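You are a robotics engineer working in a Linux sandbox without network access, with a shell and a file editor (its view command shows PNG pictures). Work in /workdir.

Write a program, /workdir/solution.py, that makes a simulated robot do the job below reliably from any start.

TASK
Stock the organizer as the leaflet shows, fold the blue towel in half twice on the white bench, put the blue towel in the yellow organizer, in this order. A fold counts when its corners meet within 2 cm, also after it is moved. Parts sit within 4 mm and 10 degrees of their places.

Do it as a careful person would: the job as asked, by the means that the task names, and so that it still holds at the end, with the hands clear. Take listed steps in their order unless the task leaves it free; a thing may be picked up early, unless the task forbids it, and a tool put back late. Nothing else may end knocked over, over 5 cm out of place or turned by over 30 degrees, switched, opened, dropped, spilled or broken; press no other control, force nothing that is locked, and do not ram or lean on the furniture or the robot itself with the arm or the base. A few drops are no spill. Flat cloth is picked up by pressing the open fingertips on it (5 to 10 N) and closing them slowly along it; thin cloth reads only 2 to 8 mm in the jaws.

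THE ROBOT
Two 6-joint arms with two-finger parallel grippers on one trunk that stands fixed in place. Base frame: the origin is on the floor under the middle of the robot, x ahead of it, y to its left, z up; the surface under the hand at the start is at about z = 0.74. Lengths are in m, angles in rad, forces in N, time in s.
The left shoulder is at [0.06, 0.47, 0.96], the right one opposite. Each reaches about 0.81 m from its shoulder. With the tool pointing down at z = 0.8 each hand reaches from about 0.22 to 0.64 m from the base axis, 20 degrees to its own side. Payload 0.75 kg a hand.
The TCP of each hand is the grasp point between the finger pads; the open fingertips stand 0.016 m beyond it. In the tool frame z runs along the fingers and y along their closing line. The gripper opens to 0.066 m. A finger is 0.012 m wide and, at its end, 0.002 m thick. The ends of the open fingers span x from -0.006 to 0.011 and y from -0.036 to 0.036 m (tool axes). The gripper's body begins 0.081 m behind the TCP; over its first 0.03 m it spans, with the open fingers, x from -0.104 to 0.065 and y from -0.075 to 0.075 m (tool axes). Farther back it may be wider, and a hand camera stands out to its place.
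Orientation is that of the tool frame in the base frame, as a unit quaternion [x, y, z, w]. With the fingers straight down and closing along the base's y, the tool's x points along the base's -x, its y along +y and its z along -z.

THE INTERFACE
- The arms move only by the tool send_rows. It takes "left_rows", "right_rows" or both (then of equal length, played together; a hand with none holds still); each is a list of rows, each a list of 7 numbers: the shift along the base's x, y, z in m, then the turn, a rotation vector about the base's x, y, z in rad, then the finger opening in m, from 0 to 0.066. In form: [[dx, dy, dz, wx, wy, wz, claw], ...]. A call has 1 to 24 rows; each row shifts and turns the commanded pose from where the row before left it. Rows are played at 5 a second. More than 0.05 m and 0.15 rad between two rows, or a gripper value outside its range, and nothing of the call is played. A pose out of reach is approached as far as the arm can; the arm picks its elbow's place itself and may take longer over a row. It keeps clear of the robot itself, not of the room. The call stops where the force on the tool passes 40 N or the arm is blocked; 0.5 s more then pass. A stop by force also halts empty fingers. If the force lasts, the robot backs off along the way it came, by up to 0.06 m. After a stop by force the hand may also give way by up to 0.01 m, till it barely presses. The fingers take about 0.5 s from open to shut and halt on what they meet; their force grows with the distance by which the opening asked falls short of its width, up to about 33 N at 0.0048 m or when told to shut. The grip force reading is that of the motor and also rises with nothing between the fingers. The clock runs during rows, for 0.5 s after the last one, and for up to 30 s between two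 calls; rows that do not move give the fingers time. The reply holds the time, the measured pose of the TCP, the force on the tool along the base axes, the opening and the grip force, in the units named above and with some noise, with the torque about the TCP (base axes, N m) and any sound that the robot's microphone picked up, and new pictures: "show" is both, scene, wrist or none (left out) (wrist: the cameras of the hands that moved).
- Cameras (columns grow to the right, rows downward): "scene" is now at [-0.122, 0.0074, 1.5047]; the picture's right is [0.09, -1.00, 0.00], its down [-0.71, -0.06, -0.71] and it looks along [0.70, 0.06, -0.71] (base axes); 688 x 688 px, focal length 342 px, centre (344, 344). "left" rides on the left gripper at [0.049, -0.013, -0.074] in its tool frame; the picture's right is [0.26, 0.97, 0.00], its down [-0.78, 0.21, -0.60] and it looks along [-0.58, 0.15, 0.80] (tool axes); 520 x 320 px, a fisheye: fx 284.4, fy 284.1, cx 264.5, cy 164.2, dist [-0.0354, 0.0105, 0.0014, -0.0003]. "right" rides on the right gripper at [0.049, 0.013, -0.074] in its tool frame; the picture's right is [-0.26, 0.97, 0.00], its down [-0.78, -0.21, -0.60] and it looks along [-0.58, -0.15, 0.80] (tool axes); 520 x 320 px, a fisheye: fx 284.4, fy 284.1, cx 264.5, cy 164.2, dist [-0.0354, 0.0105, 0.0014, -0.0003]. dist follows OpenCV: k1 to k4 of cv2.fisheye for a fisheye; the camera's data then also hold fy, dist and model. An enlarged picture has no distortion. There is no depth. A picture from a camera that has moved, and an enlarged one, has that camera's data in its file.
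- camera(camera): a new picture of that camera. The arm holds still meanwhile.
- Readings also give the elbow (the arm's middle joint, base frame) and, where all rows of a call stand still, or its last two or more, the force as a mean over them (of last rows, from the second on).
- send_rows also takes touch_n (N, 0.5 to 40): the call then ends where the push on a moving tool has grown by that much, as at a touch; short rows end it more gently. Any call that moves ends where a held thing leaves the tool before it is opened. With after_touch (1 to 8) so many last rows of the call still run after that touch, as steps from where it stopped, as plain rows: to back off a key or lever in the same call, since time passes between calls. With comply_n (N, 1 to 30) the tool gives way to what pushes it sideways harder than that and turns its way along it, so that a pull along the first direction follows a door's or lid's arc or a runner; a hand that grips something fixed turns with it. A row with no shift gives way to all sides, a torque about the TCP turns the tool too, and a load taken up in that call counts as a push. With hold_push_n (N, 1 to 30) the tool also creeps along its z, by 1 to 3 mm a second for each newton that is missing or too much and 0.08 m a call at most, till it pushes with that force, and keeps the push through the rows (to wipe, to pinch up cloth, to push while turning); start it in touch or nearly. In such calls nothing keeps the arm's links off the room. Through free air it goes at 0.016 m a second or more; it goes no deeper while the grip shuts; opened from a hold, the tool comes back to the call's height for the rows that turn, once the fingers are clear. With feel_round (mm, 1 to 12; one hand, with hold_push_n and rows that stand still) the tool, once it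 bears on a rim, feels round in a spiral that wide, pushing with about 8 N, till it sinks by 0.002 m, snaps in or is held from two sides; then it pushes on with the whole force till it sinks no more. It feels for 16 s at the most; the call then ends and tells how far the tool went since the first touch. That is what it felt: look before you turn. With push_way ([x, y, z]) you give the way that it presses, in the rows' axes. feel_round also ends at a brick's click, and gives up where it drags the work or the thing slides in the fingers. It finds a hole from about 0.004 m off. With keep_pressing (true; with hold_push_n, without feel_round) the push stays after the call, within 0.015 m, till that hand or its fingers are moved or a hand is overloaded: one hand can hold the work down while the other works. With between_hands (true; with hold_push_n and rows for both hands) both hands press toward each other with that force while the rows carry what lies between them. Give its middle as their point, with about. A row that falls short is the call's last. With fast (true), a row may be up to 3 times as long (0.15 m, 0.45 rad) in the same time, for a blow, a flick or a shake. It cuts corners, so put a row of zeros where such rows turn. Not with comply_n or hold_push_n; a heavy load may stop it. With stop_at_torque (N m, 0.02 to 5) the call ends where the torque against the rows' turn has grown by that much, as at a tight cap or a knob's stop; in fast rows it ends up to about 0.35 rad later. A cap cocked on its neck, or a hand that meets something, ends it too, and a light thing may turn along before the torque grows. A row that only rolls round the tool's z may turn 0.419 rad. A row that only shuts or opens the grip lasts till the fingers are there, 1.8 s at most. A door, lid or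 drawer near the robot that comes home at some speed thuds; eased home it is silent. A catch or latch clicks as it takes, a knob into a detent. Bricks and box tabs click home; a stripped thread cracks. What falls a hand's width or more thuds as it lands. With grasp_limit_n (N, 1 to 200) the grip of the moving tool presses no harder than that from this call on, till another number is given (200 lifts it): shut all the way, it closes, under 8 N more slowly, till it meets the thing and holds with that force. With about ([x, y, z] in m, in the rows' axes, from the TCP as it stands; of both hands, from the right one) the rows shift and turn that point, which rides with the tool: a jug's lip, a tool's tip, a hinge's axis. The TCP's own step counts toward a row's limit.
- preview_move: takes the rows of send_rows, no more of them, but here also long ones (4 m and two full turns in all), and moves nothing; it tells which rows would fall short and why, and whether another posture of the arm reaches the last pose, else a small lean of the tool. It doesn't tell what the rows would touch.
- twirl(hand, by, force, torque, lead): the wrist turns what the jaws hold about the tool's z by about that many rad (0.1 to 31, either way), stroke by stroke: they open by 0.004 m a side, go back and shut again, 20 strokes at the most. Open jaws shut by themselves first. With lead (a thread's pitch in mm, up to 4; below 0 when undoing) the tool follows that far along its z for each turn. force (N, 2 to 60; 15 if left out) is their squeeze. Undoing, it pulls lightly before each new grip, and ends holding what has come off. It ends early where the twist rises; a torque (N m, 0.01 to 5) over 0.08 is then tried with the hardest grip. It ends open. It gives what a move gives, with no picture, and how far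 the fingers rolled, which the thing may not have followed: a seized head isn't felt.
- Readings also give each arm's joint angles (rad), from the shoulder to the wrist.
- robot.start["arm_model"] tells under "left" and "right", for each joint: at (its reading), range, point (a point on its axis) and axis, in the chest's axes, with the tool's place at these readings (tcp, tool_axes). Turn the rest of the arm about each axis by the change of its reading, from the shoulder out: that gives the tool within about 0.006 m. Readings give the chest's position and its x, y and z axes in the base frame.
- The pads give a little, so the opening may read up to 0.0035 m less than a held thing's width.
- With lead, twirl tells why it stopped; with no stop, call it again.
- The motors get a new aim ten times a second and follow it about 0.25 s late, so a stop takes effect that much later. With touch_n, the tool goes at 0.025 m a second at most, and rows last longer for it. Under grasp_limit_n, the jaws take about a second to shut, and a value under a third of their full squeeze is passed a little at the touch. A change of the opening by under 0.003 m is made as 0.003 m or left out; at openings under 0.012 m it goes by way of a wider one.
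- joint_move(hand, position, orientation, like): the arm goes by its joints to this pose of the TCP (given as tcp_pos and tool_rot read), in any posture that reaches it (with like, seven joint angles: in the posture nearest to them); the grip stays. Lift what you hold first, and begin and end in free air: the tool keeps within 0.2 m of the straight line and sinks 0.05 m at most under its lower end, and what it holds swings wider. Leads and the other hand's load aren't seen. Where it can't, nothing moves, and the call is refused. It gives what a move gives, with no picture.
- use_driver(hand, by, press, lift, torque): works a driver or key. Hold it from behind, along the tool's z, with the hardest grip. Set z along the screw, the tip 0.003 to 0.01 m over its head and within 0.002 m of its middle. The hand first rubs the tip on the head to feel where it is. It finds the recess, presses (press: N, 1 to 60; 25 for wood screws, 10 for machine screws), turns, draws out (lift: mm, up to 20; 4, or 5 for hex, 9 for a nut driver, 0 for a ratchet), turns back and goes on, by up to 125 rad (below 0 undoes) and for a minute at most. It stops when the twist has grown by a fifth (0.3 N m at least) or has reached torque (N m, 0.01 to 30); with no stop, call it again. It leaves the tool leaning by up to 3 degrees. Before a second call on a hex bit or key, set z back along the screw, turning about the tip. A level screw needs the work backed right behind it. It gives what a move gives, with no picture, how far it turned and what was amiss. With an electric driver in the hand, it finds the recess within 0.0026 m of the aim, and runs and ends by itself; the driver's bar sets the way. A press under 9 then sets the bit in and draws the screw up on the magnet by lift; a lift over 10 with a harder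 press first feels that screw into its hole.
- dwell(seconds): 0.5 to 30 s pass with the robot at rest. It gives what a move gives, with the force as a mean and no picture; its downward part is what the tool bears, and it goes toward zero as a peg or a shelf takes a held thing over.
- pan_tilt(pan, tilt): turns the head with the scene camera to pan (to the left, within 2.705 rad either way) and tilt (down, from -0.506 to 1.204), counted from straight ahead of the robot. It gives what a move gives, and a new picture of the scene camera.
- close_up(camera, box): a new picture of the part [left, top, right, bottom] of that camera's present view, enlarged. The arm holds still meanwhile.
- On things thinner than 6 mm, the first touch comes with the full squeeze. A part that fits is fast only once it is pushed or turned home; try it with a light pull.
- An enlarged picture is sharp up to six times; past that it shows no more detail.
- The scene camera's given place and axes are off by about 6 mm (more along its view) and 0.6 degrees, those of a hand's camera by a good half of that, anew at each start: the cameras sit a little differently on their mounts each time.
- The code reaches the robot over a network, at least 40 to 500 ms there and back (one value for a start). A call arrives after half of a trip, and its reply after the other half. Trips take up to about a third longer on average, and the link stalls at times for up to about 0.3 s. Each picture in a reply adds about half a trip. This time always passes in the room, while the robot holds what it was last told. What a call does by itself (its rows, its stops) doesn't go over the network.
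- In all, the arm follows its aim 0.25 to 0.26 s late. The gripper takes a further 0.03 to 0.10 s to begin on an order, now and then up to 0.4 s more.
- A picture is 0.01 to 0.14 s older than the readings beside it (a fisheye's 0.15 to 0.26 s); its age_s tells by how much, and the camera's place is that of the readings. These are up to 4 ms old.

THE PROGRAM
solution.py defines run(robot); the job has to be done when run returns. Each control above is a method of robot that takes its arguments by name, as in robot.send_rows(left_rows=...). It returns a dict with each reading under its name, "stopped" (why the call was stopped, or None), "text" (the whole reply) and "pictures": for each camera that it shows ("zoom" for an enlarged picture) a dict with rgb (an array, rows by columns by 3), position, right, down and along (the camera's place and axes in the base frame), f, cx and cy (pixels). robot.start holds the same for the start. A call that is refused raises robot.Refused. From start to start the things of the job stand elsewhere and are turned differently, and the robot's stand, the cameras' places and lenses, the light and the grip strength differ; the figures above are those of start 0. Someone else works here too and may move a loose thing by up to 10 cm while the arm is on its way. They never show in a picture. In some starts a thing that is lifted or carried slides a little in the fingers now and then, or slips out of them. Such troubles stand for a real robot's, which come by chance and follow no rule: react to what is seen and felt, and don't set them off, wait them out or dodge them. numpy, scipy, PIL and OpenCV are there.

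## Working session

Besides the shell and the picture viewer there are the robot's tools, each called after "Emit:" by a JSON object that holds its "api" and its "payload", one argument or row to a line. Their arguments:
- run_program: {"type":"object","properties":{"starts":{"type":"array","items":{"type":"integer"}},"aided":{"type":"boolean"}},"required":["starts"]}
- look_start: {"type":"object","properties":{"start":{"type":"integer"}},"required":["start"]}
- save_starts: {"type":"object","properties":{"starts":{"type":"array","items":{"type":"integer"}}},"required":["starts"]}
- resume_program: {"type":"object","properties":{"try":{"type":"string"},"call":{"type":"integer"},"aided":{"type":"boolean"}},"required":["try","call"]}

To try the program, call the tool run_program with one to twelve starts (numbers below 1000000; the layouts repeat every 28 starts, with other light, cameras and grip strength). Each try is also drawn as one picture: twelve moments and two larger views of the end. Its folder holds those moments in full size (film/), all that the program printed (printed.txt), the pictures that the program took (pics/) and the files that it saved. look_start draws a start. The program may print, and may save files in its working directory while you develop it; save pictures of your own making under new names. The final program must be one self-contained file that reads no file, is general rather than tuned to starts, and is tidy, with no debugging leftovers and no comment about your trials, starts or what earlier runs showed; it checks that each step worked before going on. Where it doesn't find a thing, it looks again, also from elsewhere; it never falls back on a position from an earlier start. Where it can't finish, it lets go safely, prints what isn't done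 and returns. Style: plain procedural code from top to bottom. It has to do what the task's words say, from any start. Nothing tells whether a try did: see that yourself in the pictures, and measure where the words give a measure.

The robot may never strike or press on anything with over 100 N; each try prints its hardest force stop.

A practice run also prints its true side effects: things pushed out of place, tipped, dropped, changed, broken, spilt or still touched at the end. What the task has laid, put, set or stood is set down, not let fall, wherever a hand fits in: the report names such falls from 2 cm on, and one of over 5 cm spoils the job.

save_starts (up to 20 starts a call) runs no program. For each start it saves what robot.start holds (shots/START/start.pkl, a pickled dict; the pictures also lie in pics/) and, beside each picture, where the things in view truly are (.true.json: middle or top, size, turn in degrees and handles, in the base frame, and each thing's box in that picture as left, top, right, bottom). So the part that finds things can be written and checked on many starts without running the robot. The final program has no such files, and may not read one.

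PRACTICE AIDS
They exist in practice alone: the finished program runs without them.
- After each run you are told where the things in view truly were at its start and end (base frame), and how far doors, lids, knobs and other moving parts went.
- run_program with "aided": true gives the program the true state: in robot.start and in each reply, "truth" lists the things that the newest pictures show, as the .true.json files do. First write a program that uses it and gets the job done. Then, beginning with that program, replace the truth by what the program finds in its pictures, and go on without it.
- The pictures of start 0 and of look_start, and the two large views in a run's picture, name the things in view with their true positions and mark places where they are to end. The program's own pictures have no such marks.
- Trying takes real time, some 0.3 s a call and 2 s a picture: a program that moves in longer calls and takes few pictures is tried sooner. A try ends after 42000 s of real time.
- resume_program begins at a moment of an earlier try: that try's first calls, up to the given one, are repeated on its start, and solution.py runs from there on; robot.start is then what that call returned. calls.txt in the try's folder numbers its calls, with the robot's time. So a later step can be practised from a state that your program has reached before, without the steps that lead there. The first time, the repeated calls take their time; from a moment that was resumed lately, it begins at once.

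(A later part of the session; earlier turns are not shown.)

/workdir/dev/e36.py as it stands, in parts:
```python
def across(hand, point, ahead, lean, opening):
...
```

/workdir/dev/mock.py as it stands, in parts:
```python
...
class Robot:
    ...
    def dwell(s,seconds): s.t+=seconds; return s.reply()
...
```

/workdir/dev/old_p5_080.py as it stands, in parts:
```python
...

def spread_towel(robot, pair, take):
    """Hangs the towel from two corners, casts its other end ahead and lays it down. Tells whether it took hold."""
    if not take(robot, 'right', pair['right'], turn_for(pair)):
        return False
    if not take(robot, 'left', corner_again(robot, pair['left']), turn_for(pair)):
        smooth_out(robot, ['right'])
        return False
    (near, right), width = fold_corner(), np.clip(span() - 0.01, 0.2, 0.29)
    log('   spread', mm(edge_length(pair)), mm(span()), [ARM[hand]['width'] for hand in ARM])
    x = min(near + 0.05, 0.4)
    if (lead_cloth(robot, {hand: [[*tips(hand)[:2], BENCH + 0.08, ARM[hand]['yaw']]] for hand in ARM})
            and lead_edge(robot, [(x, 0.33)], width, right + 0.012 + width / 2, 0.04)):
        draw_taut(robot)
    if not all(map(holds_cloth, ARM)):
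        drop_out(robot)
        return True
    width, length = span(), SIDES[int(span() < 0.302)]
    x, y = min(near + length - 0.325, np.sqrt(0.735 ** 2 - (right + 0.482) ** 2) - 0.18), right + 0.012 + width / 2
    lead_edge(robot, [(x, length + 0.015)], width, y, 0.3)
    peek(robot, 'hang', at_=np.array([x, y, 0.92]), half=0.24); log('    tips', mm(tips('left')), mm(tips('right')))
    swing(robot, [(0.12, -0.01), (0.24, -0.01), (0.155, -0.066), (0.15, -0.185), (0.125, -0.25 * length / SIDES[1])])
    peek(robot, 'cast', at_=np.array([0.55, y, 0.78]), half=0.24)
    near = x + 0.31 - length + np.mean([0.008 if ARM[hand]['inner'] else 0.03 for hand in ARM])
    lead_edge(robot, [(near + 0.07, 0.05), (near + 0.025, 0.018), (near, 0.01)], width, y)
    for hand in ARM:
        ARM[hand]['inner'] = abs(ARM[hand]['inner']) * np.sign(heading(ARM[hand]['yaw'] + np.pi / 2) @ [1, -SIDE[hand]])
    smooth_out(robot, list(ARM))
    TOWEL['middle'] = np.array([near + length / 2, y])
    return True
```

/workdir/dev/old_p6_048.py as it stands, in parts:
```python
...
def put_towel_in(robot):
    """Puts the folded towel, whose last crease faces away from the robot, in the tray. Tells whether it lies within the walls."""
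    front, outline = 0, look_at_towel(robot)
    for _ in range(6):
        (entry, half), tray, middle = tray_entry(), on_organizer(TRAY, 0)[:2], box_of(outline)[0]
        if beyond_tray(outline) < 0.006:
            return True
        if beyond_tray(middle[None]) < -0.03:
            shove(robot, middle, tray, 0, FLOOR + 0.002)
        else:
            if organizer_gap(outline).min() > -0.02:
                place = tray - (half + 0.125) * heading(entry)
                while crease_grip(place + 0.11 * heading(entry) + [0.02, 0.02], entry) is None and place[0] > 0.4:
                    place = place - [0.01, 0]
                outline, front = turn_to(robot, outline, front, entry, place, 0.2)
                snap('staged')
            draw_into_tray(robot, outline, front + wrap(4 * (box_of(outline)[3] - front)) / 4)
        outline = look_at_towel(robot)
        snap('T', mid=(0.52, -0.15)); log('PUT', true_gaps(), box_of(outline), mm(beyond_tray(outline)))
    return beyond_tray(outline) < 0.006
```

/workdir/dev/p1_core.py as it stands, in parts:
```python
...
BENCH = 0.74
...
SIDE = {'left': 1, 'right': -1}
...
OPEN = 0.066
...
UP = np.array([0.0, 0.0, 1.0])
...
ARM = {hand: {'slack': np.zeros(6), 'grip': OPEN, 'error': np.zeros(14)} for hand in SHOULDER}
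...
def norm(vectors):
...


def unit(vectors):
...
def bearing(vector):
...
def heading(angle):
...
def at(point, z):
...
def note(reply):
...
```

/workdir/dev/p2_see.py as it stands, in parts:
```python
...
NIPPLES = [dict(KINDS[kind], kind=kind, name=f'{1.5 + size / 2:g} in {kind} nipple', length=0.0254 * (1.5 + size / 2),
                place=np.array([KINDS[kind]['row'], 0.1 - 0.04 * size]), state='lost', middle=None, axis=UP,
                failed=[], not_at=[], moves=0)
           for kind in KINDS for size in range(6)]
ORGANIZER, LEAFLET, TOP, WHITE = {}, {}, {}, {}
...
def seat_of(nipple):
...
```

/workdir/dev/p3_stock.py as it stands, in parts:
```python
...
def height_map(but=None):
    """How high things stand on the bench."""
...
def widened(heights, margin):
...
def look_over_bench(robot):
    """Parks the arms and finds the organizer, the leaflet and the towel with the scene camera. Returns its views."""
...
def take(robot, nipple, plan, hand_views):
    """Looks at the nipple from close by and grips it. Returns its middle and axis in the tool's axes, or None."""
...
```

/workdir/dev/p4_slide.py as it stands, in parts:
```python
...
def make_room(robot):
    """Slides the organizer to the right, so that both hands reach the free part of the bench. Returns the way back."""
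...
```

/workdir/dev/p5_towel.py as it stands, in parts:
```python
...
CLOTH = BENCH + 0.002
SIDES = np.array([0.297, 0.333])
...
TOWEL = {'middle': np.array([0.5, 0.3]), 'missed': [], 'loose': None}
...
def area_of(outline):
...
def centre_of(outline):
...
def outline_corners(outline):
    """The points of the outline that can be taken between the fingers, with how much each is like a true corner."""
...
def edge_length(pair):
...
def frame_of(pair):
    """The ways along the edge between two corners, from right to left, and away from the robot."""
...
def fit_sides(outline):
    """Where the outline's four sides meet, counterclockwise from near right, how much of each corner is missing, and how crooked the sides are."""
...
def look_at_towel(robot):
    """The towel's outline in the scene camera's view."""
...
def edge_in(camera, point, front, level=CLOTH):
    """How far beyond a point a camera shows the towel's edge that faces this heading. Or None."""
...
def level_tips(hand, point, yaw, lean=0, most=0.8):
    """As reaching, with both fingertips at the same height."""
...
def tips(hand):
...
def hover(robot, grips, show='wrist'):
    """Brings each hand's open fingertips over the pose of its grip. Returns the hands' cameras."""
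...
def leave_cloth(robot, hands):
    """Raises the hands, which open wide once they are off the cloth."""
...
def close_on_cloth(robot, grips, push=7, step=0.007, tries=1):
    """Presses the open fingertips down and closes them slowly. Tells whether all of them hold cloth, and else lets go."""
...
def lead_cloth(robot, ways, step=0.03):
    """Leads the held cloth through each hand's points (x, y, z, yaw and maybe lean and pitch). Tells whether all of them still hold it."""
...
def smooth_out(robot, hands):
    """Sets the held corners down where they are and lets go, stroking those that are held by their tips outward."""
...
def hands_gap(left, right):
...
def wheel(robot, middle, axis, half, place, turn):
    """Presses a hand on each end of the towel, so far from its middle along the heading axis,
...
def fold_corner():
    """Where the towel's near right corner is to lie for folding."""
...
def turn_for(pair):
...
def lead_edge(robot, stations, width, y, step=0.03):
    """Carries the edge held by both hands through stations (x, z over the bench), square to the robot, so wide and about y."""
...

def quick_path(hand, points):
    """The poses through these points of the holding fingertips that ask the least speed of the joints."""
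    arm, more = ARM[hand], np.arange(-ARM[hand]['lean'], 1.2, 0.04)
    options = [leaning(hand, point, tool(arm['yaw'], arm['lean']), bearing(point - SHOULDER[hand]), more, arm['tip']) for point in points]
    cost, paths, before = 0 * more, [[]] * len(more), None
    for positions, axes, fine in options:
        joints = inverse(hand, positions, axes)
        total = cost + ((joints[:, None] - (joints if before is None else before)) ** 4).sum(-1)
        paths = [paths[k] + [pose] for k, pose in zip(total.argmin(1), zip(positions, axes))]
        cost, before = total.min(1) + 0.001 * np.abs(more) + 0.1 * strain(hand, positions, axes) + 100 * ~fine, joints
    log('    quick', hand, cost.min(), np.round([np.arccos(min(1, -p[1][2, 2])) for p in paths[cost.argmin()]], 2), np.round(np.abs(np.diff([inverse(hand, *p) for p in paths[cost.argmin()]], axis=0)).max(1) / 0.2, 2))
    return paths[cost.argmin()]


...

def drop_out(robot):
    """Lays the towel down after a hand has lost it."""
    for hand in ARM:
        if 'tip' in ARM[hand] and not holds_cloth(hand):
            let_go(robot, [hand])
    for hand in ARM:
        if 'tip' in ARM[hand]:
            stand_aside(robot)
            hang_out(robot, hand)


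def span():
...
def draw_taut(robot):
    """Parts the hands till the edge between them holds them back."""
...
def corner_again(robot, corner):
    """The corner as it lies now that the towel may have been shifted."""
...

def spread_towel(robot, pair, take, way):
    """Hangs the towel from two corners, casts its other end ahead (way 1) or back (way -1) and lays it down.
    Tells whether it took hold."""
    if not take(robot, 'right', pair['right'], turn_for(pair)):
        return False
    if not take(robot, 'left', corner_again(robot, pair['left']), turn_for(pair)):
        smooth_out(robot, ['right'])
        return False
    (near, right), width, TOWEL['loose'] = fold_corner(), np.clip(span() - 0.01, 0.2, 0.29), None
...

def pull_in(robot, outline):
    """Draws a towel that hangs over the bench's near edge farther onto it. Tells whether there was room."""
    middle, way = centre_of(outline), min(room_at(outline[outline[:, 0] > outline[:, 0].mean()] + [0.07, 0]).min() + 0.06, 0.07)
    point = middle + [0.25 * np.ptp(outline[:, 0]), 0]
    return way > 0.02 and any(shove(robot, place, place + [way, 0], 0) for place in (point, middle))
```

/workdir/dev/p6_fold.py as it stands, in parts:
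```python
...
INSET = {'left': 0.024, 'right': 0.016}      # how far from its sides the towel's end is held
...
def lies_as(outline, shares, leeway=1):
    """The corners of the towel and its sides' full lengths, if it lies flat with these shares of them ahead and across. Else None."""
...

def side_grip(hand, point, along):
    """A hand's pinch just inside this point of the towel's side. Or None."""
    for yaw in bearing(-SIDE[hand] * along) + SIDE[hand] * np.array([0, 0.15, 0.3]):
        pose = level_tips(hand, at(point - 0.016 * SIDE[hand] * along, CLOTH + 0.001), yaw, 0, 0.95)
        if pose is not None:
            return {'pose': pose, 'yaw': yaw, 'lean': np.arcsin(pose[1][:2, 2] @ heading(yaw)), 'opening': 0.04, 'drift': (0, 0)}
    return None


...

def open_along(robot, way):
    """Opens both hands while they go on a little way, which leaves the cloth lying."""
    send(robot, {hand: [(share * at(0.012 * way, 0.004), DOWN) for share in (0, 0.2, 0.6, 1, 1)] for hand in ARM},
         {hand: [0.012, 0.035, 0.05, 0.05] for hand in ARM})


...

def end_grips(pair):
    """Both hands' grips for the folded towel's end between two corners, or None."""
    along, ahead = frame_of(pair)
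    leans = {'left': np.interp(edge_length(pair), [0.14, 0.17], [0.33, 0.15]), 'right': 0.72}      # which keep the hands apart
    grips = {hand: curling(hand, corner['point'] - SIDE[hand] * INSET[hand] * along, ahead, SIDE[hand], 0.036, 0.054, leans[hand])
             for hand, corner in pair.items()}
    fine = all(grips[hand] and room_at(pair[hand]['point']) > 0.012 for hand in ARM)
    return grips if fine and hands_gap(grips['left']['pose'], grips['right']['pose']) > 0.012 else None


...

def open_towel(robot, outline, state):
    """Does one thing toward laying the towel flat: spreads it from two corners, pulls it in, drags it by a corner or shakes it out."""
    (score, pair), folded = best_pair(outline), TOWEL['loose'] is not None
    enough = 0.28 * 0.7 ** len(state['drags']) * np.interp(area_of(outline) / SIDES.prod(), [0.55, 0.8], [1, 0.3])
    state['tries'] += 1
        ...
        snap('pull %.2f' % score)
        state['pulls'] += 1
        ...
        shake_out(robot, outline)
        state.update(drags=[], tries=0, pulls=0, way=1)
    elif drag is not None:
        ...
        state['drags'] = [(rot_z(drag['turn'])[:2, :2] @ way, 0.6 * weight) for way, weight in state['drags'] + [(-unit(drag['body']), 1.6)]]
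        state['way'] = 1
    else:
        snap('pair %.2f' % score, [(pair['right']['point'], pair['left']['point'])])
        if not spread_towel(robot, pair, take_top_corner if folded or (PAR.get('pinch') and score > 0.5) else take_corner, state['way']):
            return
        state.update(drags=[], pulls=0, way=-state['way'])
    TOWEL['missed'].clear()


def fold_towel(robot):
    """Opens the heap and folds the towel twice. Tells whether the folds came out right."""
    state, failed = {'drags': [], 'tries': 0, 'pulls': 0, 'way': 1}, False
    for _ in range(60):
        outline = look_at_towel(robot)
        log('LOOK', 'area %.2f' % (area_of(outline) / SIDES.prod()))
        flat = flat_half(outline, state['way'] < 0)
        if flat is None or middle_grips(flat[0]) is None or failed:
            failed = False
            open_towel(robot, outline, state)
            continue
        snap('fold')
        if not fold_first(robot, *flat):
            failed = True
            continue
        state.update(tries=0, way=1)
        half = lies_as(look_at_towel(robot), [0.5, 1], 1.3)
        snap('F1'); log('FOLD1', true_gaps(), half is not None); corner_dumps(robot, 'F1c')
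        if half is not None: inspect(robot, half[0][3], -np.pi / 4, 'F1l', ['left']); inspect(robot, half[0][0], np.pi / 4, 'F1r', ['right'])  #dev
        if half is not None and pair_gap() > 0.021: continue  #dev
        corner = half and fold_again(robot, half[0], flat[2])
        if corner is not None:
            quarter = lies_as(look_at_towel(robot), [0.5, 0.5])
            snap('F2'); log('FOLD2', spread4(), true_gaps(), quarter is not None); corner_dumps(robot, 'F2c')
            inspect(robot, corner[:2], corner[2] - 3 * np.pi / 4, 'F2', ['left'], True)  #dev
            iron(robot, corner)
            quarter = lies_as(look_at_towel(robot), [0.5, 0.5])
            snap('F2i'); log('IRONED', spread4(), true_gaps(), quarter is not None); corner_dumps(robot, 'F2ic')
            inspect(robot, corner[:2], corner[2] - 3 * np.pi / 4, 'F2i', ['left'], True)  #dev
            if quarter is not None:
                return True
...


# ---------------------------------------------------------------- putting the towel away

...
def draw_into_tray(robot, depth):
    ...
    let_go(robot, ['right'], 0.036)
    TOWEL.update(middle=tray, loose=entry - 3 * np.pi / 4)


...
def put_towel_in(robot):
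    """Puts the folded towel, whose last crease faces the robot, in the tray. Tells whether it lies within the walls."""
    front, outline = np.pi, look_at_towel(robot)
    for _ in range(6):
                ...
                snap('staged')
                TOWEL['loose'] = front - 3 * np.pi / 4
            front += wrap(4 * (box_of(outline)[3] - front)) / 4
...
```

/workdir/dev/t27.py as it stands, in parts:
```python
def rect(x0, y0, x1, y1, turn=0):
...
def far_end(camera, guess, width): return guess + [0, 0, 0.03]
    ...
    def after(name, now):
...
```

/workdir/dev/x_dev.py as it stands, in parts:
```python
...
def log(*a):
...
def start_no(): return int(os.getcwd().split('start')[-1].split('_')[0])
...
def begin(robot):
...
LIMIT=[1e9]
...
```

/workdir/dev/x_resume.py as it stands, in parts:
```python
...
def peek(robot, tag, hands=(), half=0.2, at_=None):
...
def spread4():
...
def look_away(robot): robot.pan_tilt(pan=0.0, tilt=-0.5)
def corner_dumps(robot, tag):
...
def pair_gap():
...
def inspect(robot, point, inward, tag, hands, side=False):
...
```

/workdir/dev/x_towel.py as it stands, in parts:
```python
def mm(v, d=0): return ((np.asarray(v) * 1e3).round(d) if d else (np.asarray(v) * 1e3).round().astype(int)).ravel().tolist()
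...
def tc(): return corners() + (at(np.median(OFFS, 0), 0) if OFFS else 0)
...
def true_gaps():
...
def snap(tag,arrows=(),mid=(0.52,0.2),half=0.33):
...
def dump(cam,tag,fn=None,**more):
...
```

View /workdir/start0/pics/000_scene.png

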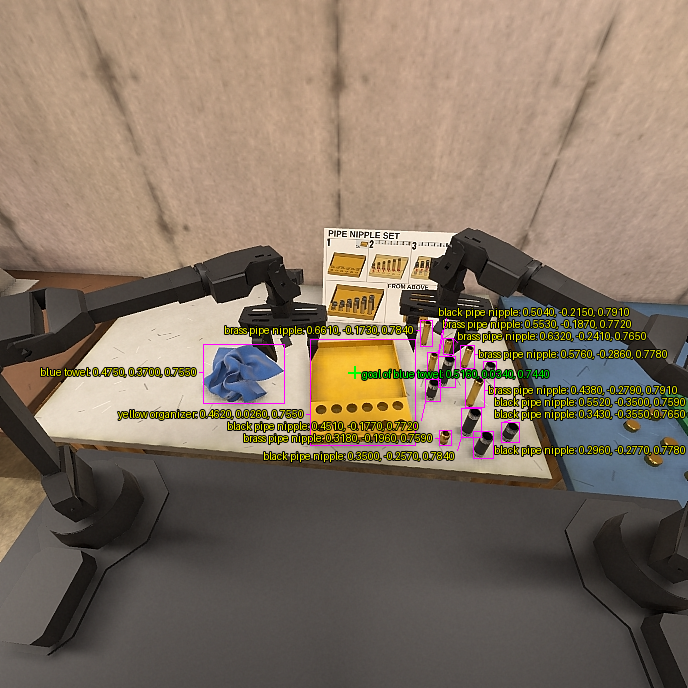

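```bash
cd /workdir; python3 - <<'E'
import re
p='dev/p5_towel.py'; s=open(p).read()
a=s.index('def quick_path'); b=s.index('def drop_out')
s=s[:a]+'''def near_edge(y):
    return (TOP['edges'][0] - TOP['inward'][0, 1] * y) / TOP['inward'][0, 0]


def lay_over_edge(robot, hang, width, y, end):
    """Lowers the end of what hangs so long from the hands in front of the bench, and draws it over the edge onto the bench
    till the hands are at the end. So it comes to lie smooth, with nothing tucked under."""
    edge, rest = near_edge(y), hang - 0.06
    x = max(edge - 0.055, 0.215)
    lead_edge(robot, [(x + 0.04, hang + 0.005), (x - 0.005, hang + 0.005)], width, y)
    note(robot.dwell(seconds=0.6))
    lead_edge(robot, [(x, rest)], width, y, 0.02)
    peek(robot, 'gap', at_=np.array([x + 0.03, y, BENCH + hang / 2]), half=0.22)
    return lead_edge(robot, [(edge + 0.25 * rest, 0.82 * rest), (edge + 0.68 * rest, 0.45 * rest + 0.01), (min(edge + rest, end - 0.04), 0.035),
                             (end - 0.025, 0.016), (end, 0.01)], width, y, 0.025)


'''+s[b:]
a=s.index('def spread_towel'); b=s.index('def pull_in')
s=s[:a]+'''def spread_towel(robot, pair, take):
    """Hangs the towel from two corners and lays it on the bench with them far from the robot. Tells whether it took hold."""
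    if not take(robot, 'right', pair['right'], turn_for(pair)):
        return False
    if not take(robot, 'left', corner_again(robot, pair['left']), turn_for(pair)):
        smooth_out(robot, ['right'])
        return False
    (near, right), width, TOWEL['loose'] = fold_corner(), np.clip(span() - 0.01, 0.2, 0.29), None
    log('   spread', mm(edge_length(pair)), mm(span()), [ARM[hand]['width'] for hand in ARM])
    if (lead_cloth(robot, {hand: [[*tips(hand)[:2], BENCH + 0.08, ARM[hand]['yaw']]] for hand in ARM})
            and lead_edge(robot, [(near, 0.33)], width, right + 0.012 + width / 2, 0.04)):
        draw_taut(robot)
    if not all(map(holds_cloth, ARM)):
        drop_out(robot)
        return True
    width, length = span(), SIDES[int(span() < 0.302)]
    y = right + 0.012 + width / 2
    end = min(near_edge(y) + length + 0.012, 0.045 + np.sqrt(0.73 ** 2 - (right + 0.482) ** 2))
    lay_over_edge(robot, length - 0.01, width, y, end)
    peek(robot, 'laid', at_=np.array([end - 0.15, y, CLOTH]), half=0.24)
    for hand in ARM:
        ARM[hand]['inner'] = abs(ARM[hand]['inner']) * np.sign(heading(ARM[hand]['yaw'] + np.pi / 2) @ [-1, -SIDE[hand]])
    smooth_out(robot, list(ARM))
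    TOWEL['middle'] = np.array([end - length / 2, y])
    return True


'''+s[b:]
open(p,'w').write(s)

p='dev/p6_fold.py'; s=open(p).read()
a=s.index('def side_grip'); b=s.index('def open_along')
s=s[:a]+'''def side_grip(hand, point, along, opening, lean=0):
    """A hand's pinch on this point near the towel's side. Or None."""
    for yaw in bearing(-SIDE[hand] * along) + SIDE[hand] * np.array([0, 0.15, 0.3]):
        pose = level_tips(hand, at(point, CLOTH + 0.001), yaw, lean, 0.95)
        if pose is not None:
            return {'pose': pose, 'yaw': yaw, 'lean': np.arcsin(pose[1][:2, 2] @ heading(yaw)), 'opening': opening, 'drift': (0, 0)}
    return None


def flat_half(outline):
    """If the towel is spread and its near or far half lies flat: the middles of its sides, its length and its breadth. Else None."""
    corners = sorted(outline_corners(outline), key=lambda corner: corner['point'][0])
    for pair in ({'right': right, 'left': left} for right in corners for left in corners if left is not right):
        length, breadth = SIDES[::-1] if edge_length(pair) < 0.309 else SIDES
        inward = frame_of(pair)[1] * np.sign(frame_of(pair)[1] @ (centre_of(outline) - pair['right']['point']))
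        within = length / 2 + 0.02 - (outline - pair['right']['point']) @ inward
        if (abs(turn_for(pair)) > 0.5 or abs(edge_length(pair) - breadth + 0.002) > 0.012 or within.min() > 0.065 - length / 2
                or area_of(outline) < (0.87 if inward[0] > 0 else 0.96) * SIDES.prod()):
            continue
        half = outline[within > 0]
        found, missing, crooked = fit_sides(np.vstack([half, half + 2 * within[within > 0, None] * inward]))
        ends = [0, 3] if inward[0] > 0 else [1, 2]
        log('   half', ends, mm(edge_length(pair)), crooked < 1 and (mm(missing[ends]), mm(crooked)), mm(np.ptp(within)))
        if crooked < 0.0075 and missing[ends].max() < 0.02:
            for hand, point in zip(('right', 'left'), found[ends]):
                side = outline[np.argmin(norm(outline - point - length / 2 * inward))]
                pair[hand] = {'point': point + (length / 2 + 0.002) * unit(side - point)}
            return pair, length, breadth
    return None


def middle_grips(pair, layers):
    """Both hands' pinches on the line between two points of the towel's sides. Or None."""
    along, narrow = frame_of(pair)[0], layers > 1
    leans = {'left': np.interp(edge_length(pair), [0.14, 0.17], [0.33, 0.15]), 'right': 0.72}      # which keep the hands apart
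    grips = {hand: side_grip(hand, pair[hand]['point'] - SIDE[hand] * (INSET[hand] if narrow else 0.016) * along, along,
                             OPEN if narrow else PAR['open1'], narrow * leans[hand]) for hand in ARM}
    return grips if all(grips.values()) and hands_gap(grips['left']['pose'], grips['right']['pose']) > 0.012 else None


def fold_across(robot, pair, length, layers):
    """Lifts the towel by the line between the middles of its sides and lays both halves down with their ends toward the robot.
    Tells whether it did."""
    along = frame_of(pair)[0]
    for hand, camera in hover(robot, middle_grips(pair, layers)).items():
        beyond = edge_in(camera, pair[hand]['point'], bearing(SIDE[hand] * along), BENCH + 0.002 * layers)
        pair[hand]['point'] += (beyond or 0) * SIDE[hand] * along
        dump(camera, 'side_' + hand[0]); log('   side edge', hand, beyond and mm(beyond), mm(pair[hand]['point']))
    grips = middle_grips(pair, layers)
    if not grips or not close_on_cloth(robot, grips, PAR['push%d' % layers], 0.007):
        return False
    width, hang = span() + 0.003 * (3 - layers), length / 2 - grips['left']['opening'] / 2 + 0.02
    log('   middle', layers, *[mm(tips(hand) - at(pair[hand]['point'], BENCH)) for hand in ARM], [round(float(ARM[hand]['lean']), 2) for hand in ARM], mm(span()), mm(edge_length(pair)))
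    peek(robot, 'pinched', list(ARM) if layers > 1 else (), at_=at((pair['left']['point'] + pair['right']['point']) / 2, CLOTH), half=0.2)
    if layers == 1:
        width = edge_length(pair) - 0.022
    ends = {hand: tips(hand)[:2] + SIDE[hand] * along * (width - span()) / 2 for hand in ARM}
    y = fold_corner()[1] + edge_length(pair) / 2
    end = near_edge(y) + 0.03 + hang
    held = lead_cloth(robot, {hand: [[*ends[hand], BENCH + z, bearing(-SIDE[hand] * along)] for z in (0.04, hang + 0.015)] for hand in ARM}, 0.025)
    peek(robot, 'hang', at_=at((ends['left'] + ends['right']) / 2, 0.83), half=0.2)
    if not held or not lay_over_edge(robot, hang, width, y, end):
        drop_out(robot)
        return False
    peek(robot, 'landed', at_=np.array([end - 0.08, y, 0.75]), half=0.2)
    open_along(robot, np.array([1, 0]))
    leave_cloth(robot, list(ARM))
    TOWEL.update(middle=np.array([end - length / 4, y]), loose=np.pi)
    return True


'''+s[b:]
s=s.replace("{hand: [0.012, 0.035, 0.05, 0.05] for hand in ARM})","{hand: [0.012, 0.035, 0.05, 0.06] for hand in ARM})")
a=s.index('def end_grips'); b=s.index('def open_towel')
s=s[:a]+'''def side_middles(corners):
    return {'right': {'point': corners[:2].mean(0)}, 'left': {'point': corners[2:].mean(0)}}


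def fold_again(robot, corners, length):
    """Turns the folded towel so that its open side faces left, and folds it across. Tells whether it did."""
    axis = bearing(corners[3] + corners[2] - corners[0] - corners[1])
    for _ in range(4):
        if abs(axis) > 0.3 or middle_grips(side_middles(corners), 2) is None:
            if not wheel(robot, corners.mean(0), axis, 0.1, fold_corner() + [length / 2, 0.09], -axis - 0.05):
                return False
            TOWEL['loose'] = np.pi / 2
        elif fold_across(robot, side_middles(corners), length, 2):
            return True
        found = lies_as(look_at_towel(robot), [1, 0.5], 1.5)
        snap('turned'); log('  TURNED', true_gaps(), found is not None)
        if found is None:
            break
        corners = found[0]
        axis = bearing(corners[1] + corners[2] - corners[0] - corners[3])
    return False


'''+s[b:]
s=s.replace("state.update(drags=[], tries=0, pulls=0, way=1)","state.update(drags=[], tries=0, pulls=0)").replace("        state['way'] = 1\n","")
s=s.replace("take_top_corner if folded or (PAR.get('pinch') and score > 0.5) else take_corner, state['way'])","take_top_corner if folded else take_corner)").replace("state.update(drags=[], pulls=0, way=-state['way'])","state.update(drags=[], pulls=0)")
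a=s.index('def fold_towel'); b=s.index('# ---------------------------------------------------------------- putting the towel away')
s=s[:a]+'''def fold_towel(robot):
    """Opens the heap and folds the towel twice. Tells whether the folds came out right."""
    state, failed = {'drags': [], 'tries': 0, 'pulls': 0}, 0
    for _ in range(60):
        outline = look_at_towel(robot)
        log('LOOK', 'area %.2f' % (area_of(outline) / SIDES.prod()))
        flat = flat_half(outline)
        if flat is None or middle_grips(flat[0], 1) is None or failed > 1:
            failed = 0
            open_towel(robot, outline, state)
            continue
        snap('fold')
        if not fold_across(robot, *flat[:2], 1):
            failed += 1
            continue
        state.update(tries=0)
        half = lies_as(look_at_towel(robot), [0.5, 1], 1.5)
        snap('F1'); log('FOLD1', true_gaps(), half is not None); corner_dumps(robot, 'F1c')
        if half is not None: inspect(robot, half[0][3], -np.pi / 4, 'F1l', ['left']); inspect(robot, half[0][0], np.pi / 4, 'F1r', ['right'])  #dev
        if half is not None and pair_gap() > 0.028: continue  #dev
        if half is not None and fold_again(robot, half[0], flat[2]):
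            quarter = lies_as(look_at_towel(robot), [0.5, 0.5], 1.3)
            snap('F2'); log('FOLD2', spread4(), true_gaps(), quarter is not None); corner_dumps(robot, 'F2c')
            if quarter is not None:
                inspect(robot, quarter[0][3], -np.pi / 4, 'F2', ['left'], True)  #dev
                return True
    return False


'''+s[b:]
s=s.replace('''whose last crease faces the robot, in the tray''','''whose last crease faces ahead, in the tray''').replace("front, outline = np.pi, look_at_towel(robot)","front, outline = 0, look_at_towel(robot)")
s=s.replace("TOWEL['loose'] = front - 3 * np.pi / 4","TOWEL['loose'] = front + 3 * np.pi / 4").replace("loose=entry - 3 * np.pi / 4","loose=entry + 3 * np.pi / 4")
open(p,'w').write(s)
E
cat > dev/e28.py <<'E'

def run(robot):
    begin(robot); LIMIT[0] = TRUTH['time'] + 620; k = (0, 1, 2, 3, 4, 6, 7, 8, 9, 13, 21, 23).index(start_no())
    PAR.update(open1=(0.05, 0.066)[k % 2], push1=(13, 15)[k % 2], push2=(17, 22)[k // 2 % 2]); log('PAR', PAR)
    try:
        look_over_bench(robot); back = make_room(robot)
        for n in NIPPLES: n.update(state='seated', middle=seat_of(n), axis=UP)
        TOP['towel'] = False; TOP['heights'] = widened(height_map(), 0.012)
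        while fold_towel(robot):
            if LIMIT[0] - TRUTH['time'] < 60: LIMIT[0] = TRUTH['time'] + 60
            ok = put_towel_in(robot); log('IN', ok, spread4()); corner_dumps(robot, 'Tc')
            inspect(robot, tc().mean(0)[:2], bearing(TOWEL['middle'] - tc().mean(0)[:2]), 'T', ['right', 'left'])
    except GiveUp as e: log('GIVEUP', e)
    look_away(robot)
E
cat dev/t27.py; cat dev/mock.py; cat dev/b.sh
```

```text
def rect(x0, y0, x1, y1, turn=0):
    P = np.array([(x0, y0), (x1, y0), (x1, y1), (x0, y1)]); P = P.mean(0) + (P - P.mean(0)) @ rot_z(turn)[:2, :2].T
    return np.vstack([np.linspace(a, b, int(norm(a - b) / 0.002), endpoint=False) for a, b in zip(P, np.roll(P, -1, 0))])
def far_end(camera, guess, width): return guess + [0, 0, 0.03]
def run(robot):
    global look_at_towel, corner_in, shove, wheel, edge_in
    resumed(robot, '066_start0/top00.pkl'); D = pickle.load(open('/workdir/runs/066_start0/top00.pkl', 'rb'))
    for h in ARM: ARM[h]['camera'] = mounted(hand_view(robot, h), tcp(h))
    E = float(os.environ['E']); TOP['edges'] = TOP['edges'].copy(); TOP['edges'][0] = E; LEAFLET['pose'] = LEAFLET['pose'] + [max(E - 0.255, 0), 0, 0]
    for n in NIPPLES: n.update(state='seated', middle=seat_of(n), axis=UP)
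    TOP['towel'] = False; TOP['heights'] = widened(height_map(), 0.012); global pair_gap; pair_gap = lambda: 0; PAR['jiggle'] = 1
    b, l = np.roll(SIDES, int(os.environ['S'])); x, y = fold_corner(); S = {'now': rect(x, y, x + l, y + b)}
    def look_at_towel(robot):
        stand_aside(robot); TOWEL['camera'] = D['cam']; return S['now']
    _shove, _wheel = shove, wheel
    def shove(robot, point, end, turn, level=CLOTH):
        ok = _shove(robot, point, end, turn, level)
        if ok: S['now'] = end + (S['now'] - point) @ rot_z(turn)[:2, :2].T
        return ok
    def wheel(robot, middle, axis, half, place, turn):
        ok = _wheel(robot, middle, axis, half, place, turn); log('WHEEL', ok)
        if ok: S['now'] = place + (S['now'] - middle) @ rot_z(turn)[:2, :2].T
        return ok
    def after(name, now):
        f = globals()[name]
        def g(*a, **k): log('==', name); r = f(*a, **k); S['now'] = now(); return r
        globals()[name] = g
    after('fold_first', lambda: rect(x + 0.01, y, x + l / 2 + 0.01, y + b))
    after('fold_second', lambda: rect(TOWEL['middle'][0] - b / 4, TOWEL['middle'][1] - l / 4, TOWEL['middle'][0] + b / 4, TOWEL['middle'][1] + l / 4))
    after('draw_into_tray', lambda: rect(0.48, -0.31, 0.65, -0.16))
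    corner_in = lambda cam, corner, w=0: corner['point'] + 0.002
    edge_in = lambda *a: 0.002
    for take, way in ((take_corner, 1), (take_top_corner, -1)):
        log('== spread', spread_towel(robot, best_pair(S['now'])[1], take, way), mm(tcp('right')[0])); look_at_towel(robot)
    log('FOLDED', fold_towel(robot)); log('PUT', put_towel_in(robot)); inspect(robot, np.array([0.48, -0.16]), -0.8, 'T', ['right', 'left']); log('UNDO'); open_towel(robot, S['now'], {'drags': [], 'tries': 0, 'pulls': 0, 'way': 1})
_fo = follow
def follow(robot, paths, grip=None, **o):
    if len(paths) == 2:
        n = max(map(len, paths.values())); P = [p + p[-1:] * (n - len(p)) for p in (paths['left'], paths['right'])]; g = list(map(hands_gap, *P))
        if min(g) < 0.022: log('      PATHGAP', mm(min(g)), mm(paths['left'][-1][0]), mm(paths['right'][-1][0]))
    return _fo(robot, paths, grip, **o)
# mock.py start : dry-runs solution.py with a kinematic robot and stored pictures (catches python errors / row limits)
import sys,os,pickle,json,runpy,copy,glob,numpy as np,cv2
from scipy.spatial.transform import Rotation as Rot
s=int(sys.argv[1]); S=pickle.load(open(f'/workdir/shots/{s}/start.pkl','rb'))
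S['truth']=json.load(open(f'/workdir/shots/{s}/pics/000_scene.true.json'))['things']+[{'name':'yellow organizer','top':[0.5,0,0.744],'yaw':-90}]
class Refused(Exception): pass
class Robot:
    Refused=Refused
    def __init__(s):
        s.start=S; s.t=0; s.n=0; s.pics=0
        s.P={h:[np.array(S[h+'_tcp_pos']),Rot.from_quat(S[h+'_tool_rot']),0.066] for h in('left','right')}
    def reply(s,show=()):
        s.n+=1
        if s.n>3000: raise SystemExit('too many calls')
        r={k:v for k,v in S.items() if k!='pictures'}; r.update(time=s.t,stopped=None,text='',pictures={})
        for h,(p,R,g) in s.P.items(): r.update({h+'_tcp_pos':list(p),h+'_tool_rot':list(R.as_quat()),h+'_grip_width':max(g,float(os.environ.get('W',0.002)))})
        for c in show:
            P=dict(S['pictures'][c]); s.pics+=1
            if c!='scene':
                M=s.P[c][1]*Rot.from_quat(S[c+'_tool_rot']).inv()
                P['position']=s.P[c][0]+M.apply(np.array(P['position'])-S[c+'_tcp_pos'])
                for k in('right','down','along'): P[k]=M.apply(np.array(P[k]))
            r['pictures'][c]=P
        return r
    def send_rows(s,left_rows=None,right_rows=None,show=None,fast=False,**kw):
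        bad=set(kw)-{'touch_n','hold_push_n','feel_round','grasp_limit_n','comply_n','push_way','after_touch','about','keep_pressing'}; assert not bad,bad
        json.dumps([left_rows,right_rows,kw]); hs=[]
        for h,rows in(('left',left_rows),('right',right_rows)):
            if rows is None: continue
            assert 1<=len(rows)<=24; hs.append(h); k=3 if fast else 1
            for r in rows:
                assert np.linalg.norm(r[:3])<=0.05*k and np.linalg.norm(r[3:6])<=0.15*k and 0<=r[6]<=0.066,r
                s.P[h]=[s.P[h][0]+r[:3],Rot.from_rotvec(r[3:6])*s.P[h][1],r[6]]
            n=len(rows)
        s.t+=0.2*n+0.8
        return s.reply({None:[],'none':[],'wrist':hs,'scene':['scene'],'both':hs+['scene']}[show])
    def pan_tilt(s,pan,tilt): return s.reply(['scene'])
    def camera(s,camera): return s.reply([camera])
    def preview_move(s,**k): return {"text":"ok"}
    def dwell(s,seconds): s.t+=seconds; return s.reply()
    def close_up(s,camera,box):
        P=s.reply([camera])['pictures'][camera]; l,t,r,b=box; assert r>l>=0 and b>t>=0,box
        N=688 if camera=='scene' else 520; k=N/max(r-l,b-t)
        P['rgb']=cv2.resize(P['rgb'][t:b,l:r],None,fx=k,fy=k,interpolation=cv2.INTER_CUBIC); P.update(f=P['f']*k,cx=(P['cx']-l)*k,cy=(P['cy']-t)*k); P.pop('dist',None); P.pop('fy',None)
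        return {'pictures':{'zoom':P},'stopped':None,'text':'','truth':S['truth']}
d=f'/tmp/mock/999_start{s}'; os.system(f'rm -rf {d}; mkdir -p {d}'); os.chdir(d)
R=Robot(); runpy.run_path('/workdir/solution.py')['run'](R); print('mock ok: calls',R.n,'sim s',round(R.t),'pics',R.pics)
#!/bin/bash
# b.sh expfile... : build solution.py from the parts + dev helpers + experiment
cd /workdir; cat dev/p[0-8]_*.py dev/x_*.py > solution.py; for f in "$@"; do cat dev/$f >> solution.py; done
```

```bash
cd /workdir; python3 - <<'E'
s=open('dev/t27.py').read()
s=s.replace("def far_end(camera, guess, width): return guess + [0, 0, 0.03]\n","")
s=s.replace("PAR['jiggle'] = 1","PAR.update(open1=0.066,push1=13,push2=20)")
a=s.index("    after('fold_first'"); b=s.index("    after('draw_into_tray'")
s=s[:a]+'''    _fa = fold_across; global_ = globals()
    def fa(robot, pair, length, layers):
        log('== fold', layers); r = _fa(robot, pair, length, layers); m = TOWEL['middle']; w = edge_length(pair)
        S['now'] = rect(m[0] - length / 4, m[1] - w / 2, m[0] + length / 4, m[1] + w / 2); return r
    global_['fold_across'] = fa
'''+s[b:]
s=s.replace("for take, way in ((take_corner, 1), (take_top_corner, -1)):","for take in (take_corner, take_top_corner):").replace("take, way), mm","take), mm")
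open('dev/t27.py','w').write(s)
E
dev/b.sh t27.py; for E in 0.245 0.345; do for S in 0 1; do E=$E S=$S python3 dev/mock.py 0; grep -E "REACH|PATHGAP|==|FOLDED|PUT|WHEEL|middle" /tmp/mock/999_start0/log.txt | cut -c1-130; done; done
```

```text
mock ok: calls 158 sim s 270 pics 44
47 == spread True [538, 5, 803]
94 == spread True [553, 22, 833]
98 == fold 1
113    middle 1 [8, -22, 30] [6, 23, 34] [0.0, 0.58] [256] [301]
153 WHEEL True
158 == fold 2
172    middle 2 [-2, -24, 32] [4, 25, 34] [0.16, 0.72] [122] [171]
195 FOLDED True
227 == draw_into_tray
241 PUT  (array([ 0.565, -0.235]), 0.16999998688697815, 0.15000000596046448, np.float64(3.141592653589793)) [-9]
241 PUT True
mock ok: calls 153 sim s 264 pics 44
44 == spread True [538, 5, 803]
90 == spread True [553, 22, 833]
93 == fold 1
108    middle 1 [8, -22, 28] [6, 23, 34] [0.0, 0.48] [293] [337]
147 WHEEL True
152 == fold 2
165    middle 2 [-4, -25, 33] [5, 24, 34] [0.26, 0.72] [103] [152]
189 FOLDED True
222 == draw_into_tray
235 PUT  (array([ 0.565, -0.235]), 0.16999998688697815, 0.15000000596046448, np.float64(3.141592653589793)) [-9]
235 PUT True
mock ok: calls 155 sim s 269 pics 44
47 == spread True [602, -37, 795]
92 == spread True [617, -19, 836]
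96 == fold 1
110    middle 1 [8, -23, 36] [5, 24, 35] [0.0, 0.64] [254] [301]
152 WHEEL True
157 == fold 2
171    middle 2 [5, -31, 35] [5, 24, 35] [0.34, 0.64] [116] [171]
195 FOLDED True
228 == draw_into_tray
241 PUT  (array([ 0.565, -0.235]), 0.16999998688697815, 0.15000000596046448, np.float64(3.141592653589793)) [-9]
241 PUT True
mock ok: calls 153 sim s 266 pics 44
47 == spread True [602, -37, 795]
92 == spread True [617, -19, 836]
96 == fold 1
108    middle 1 [8, -23, 34] [5, 24, 35] [0.0, 0.64] [291] [337]
148 WHEEL True
154 == fold 2
166    middle 2 [0, -28, 33] [5, 24, 35] [0.56, 0.64] [100] [152]
191 FOLDED True
224 == draw_into_tray
238 PUT  (array([ 0.565, -0.235]), 0.16999998688697815, 0.15000000596046448, np.float64(3.141592653589793)) [-9]
238 PUT True
```

```bash
cd /workdir; dev/b.sh e28.py
```

```text
(no output)
```

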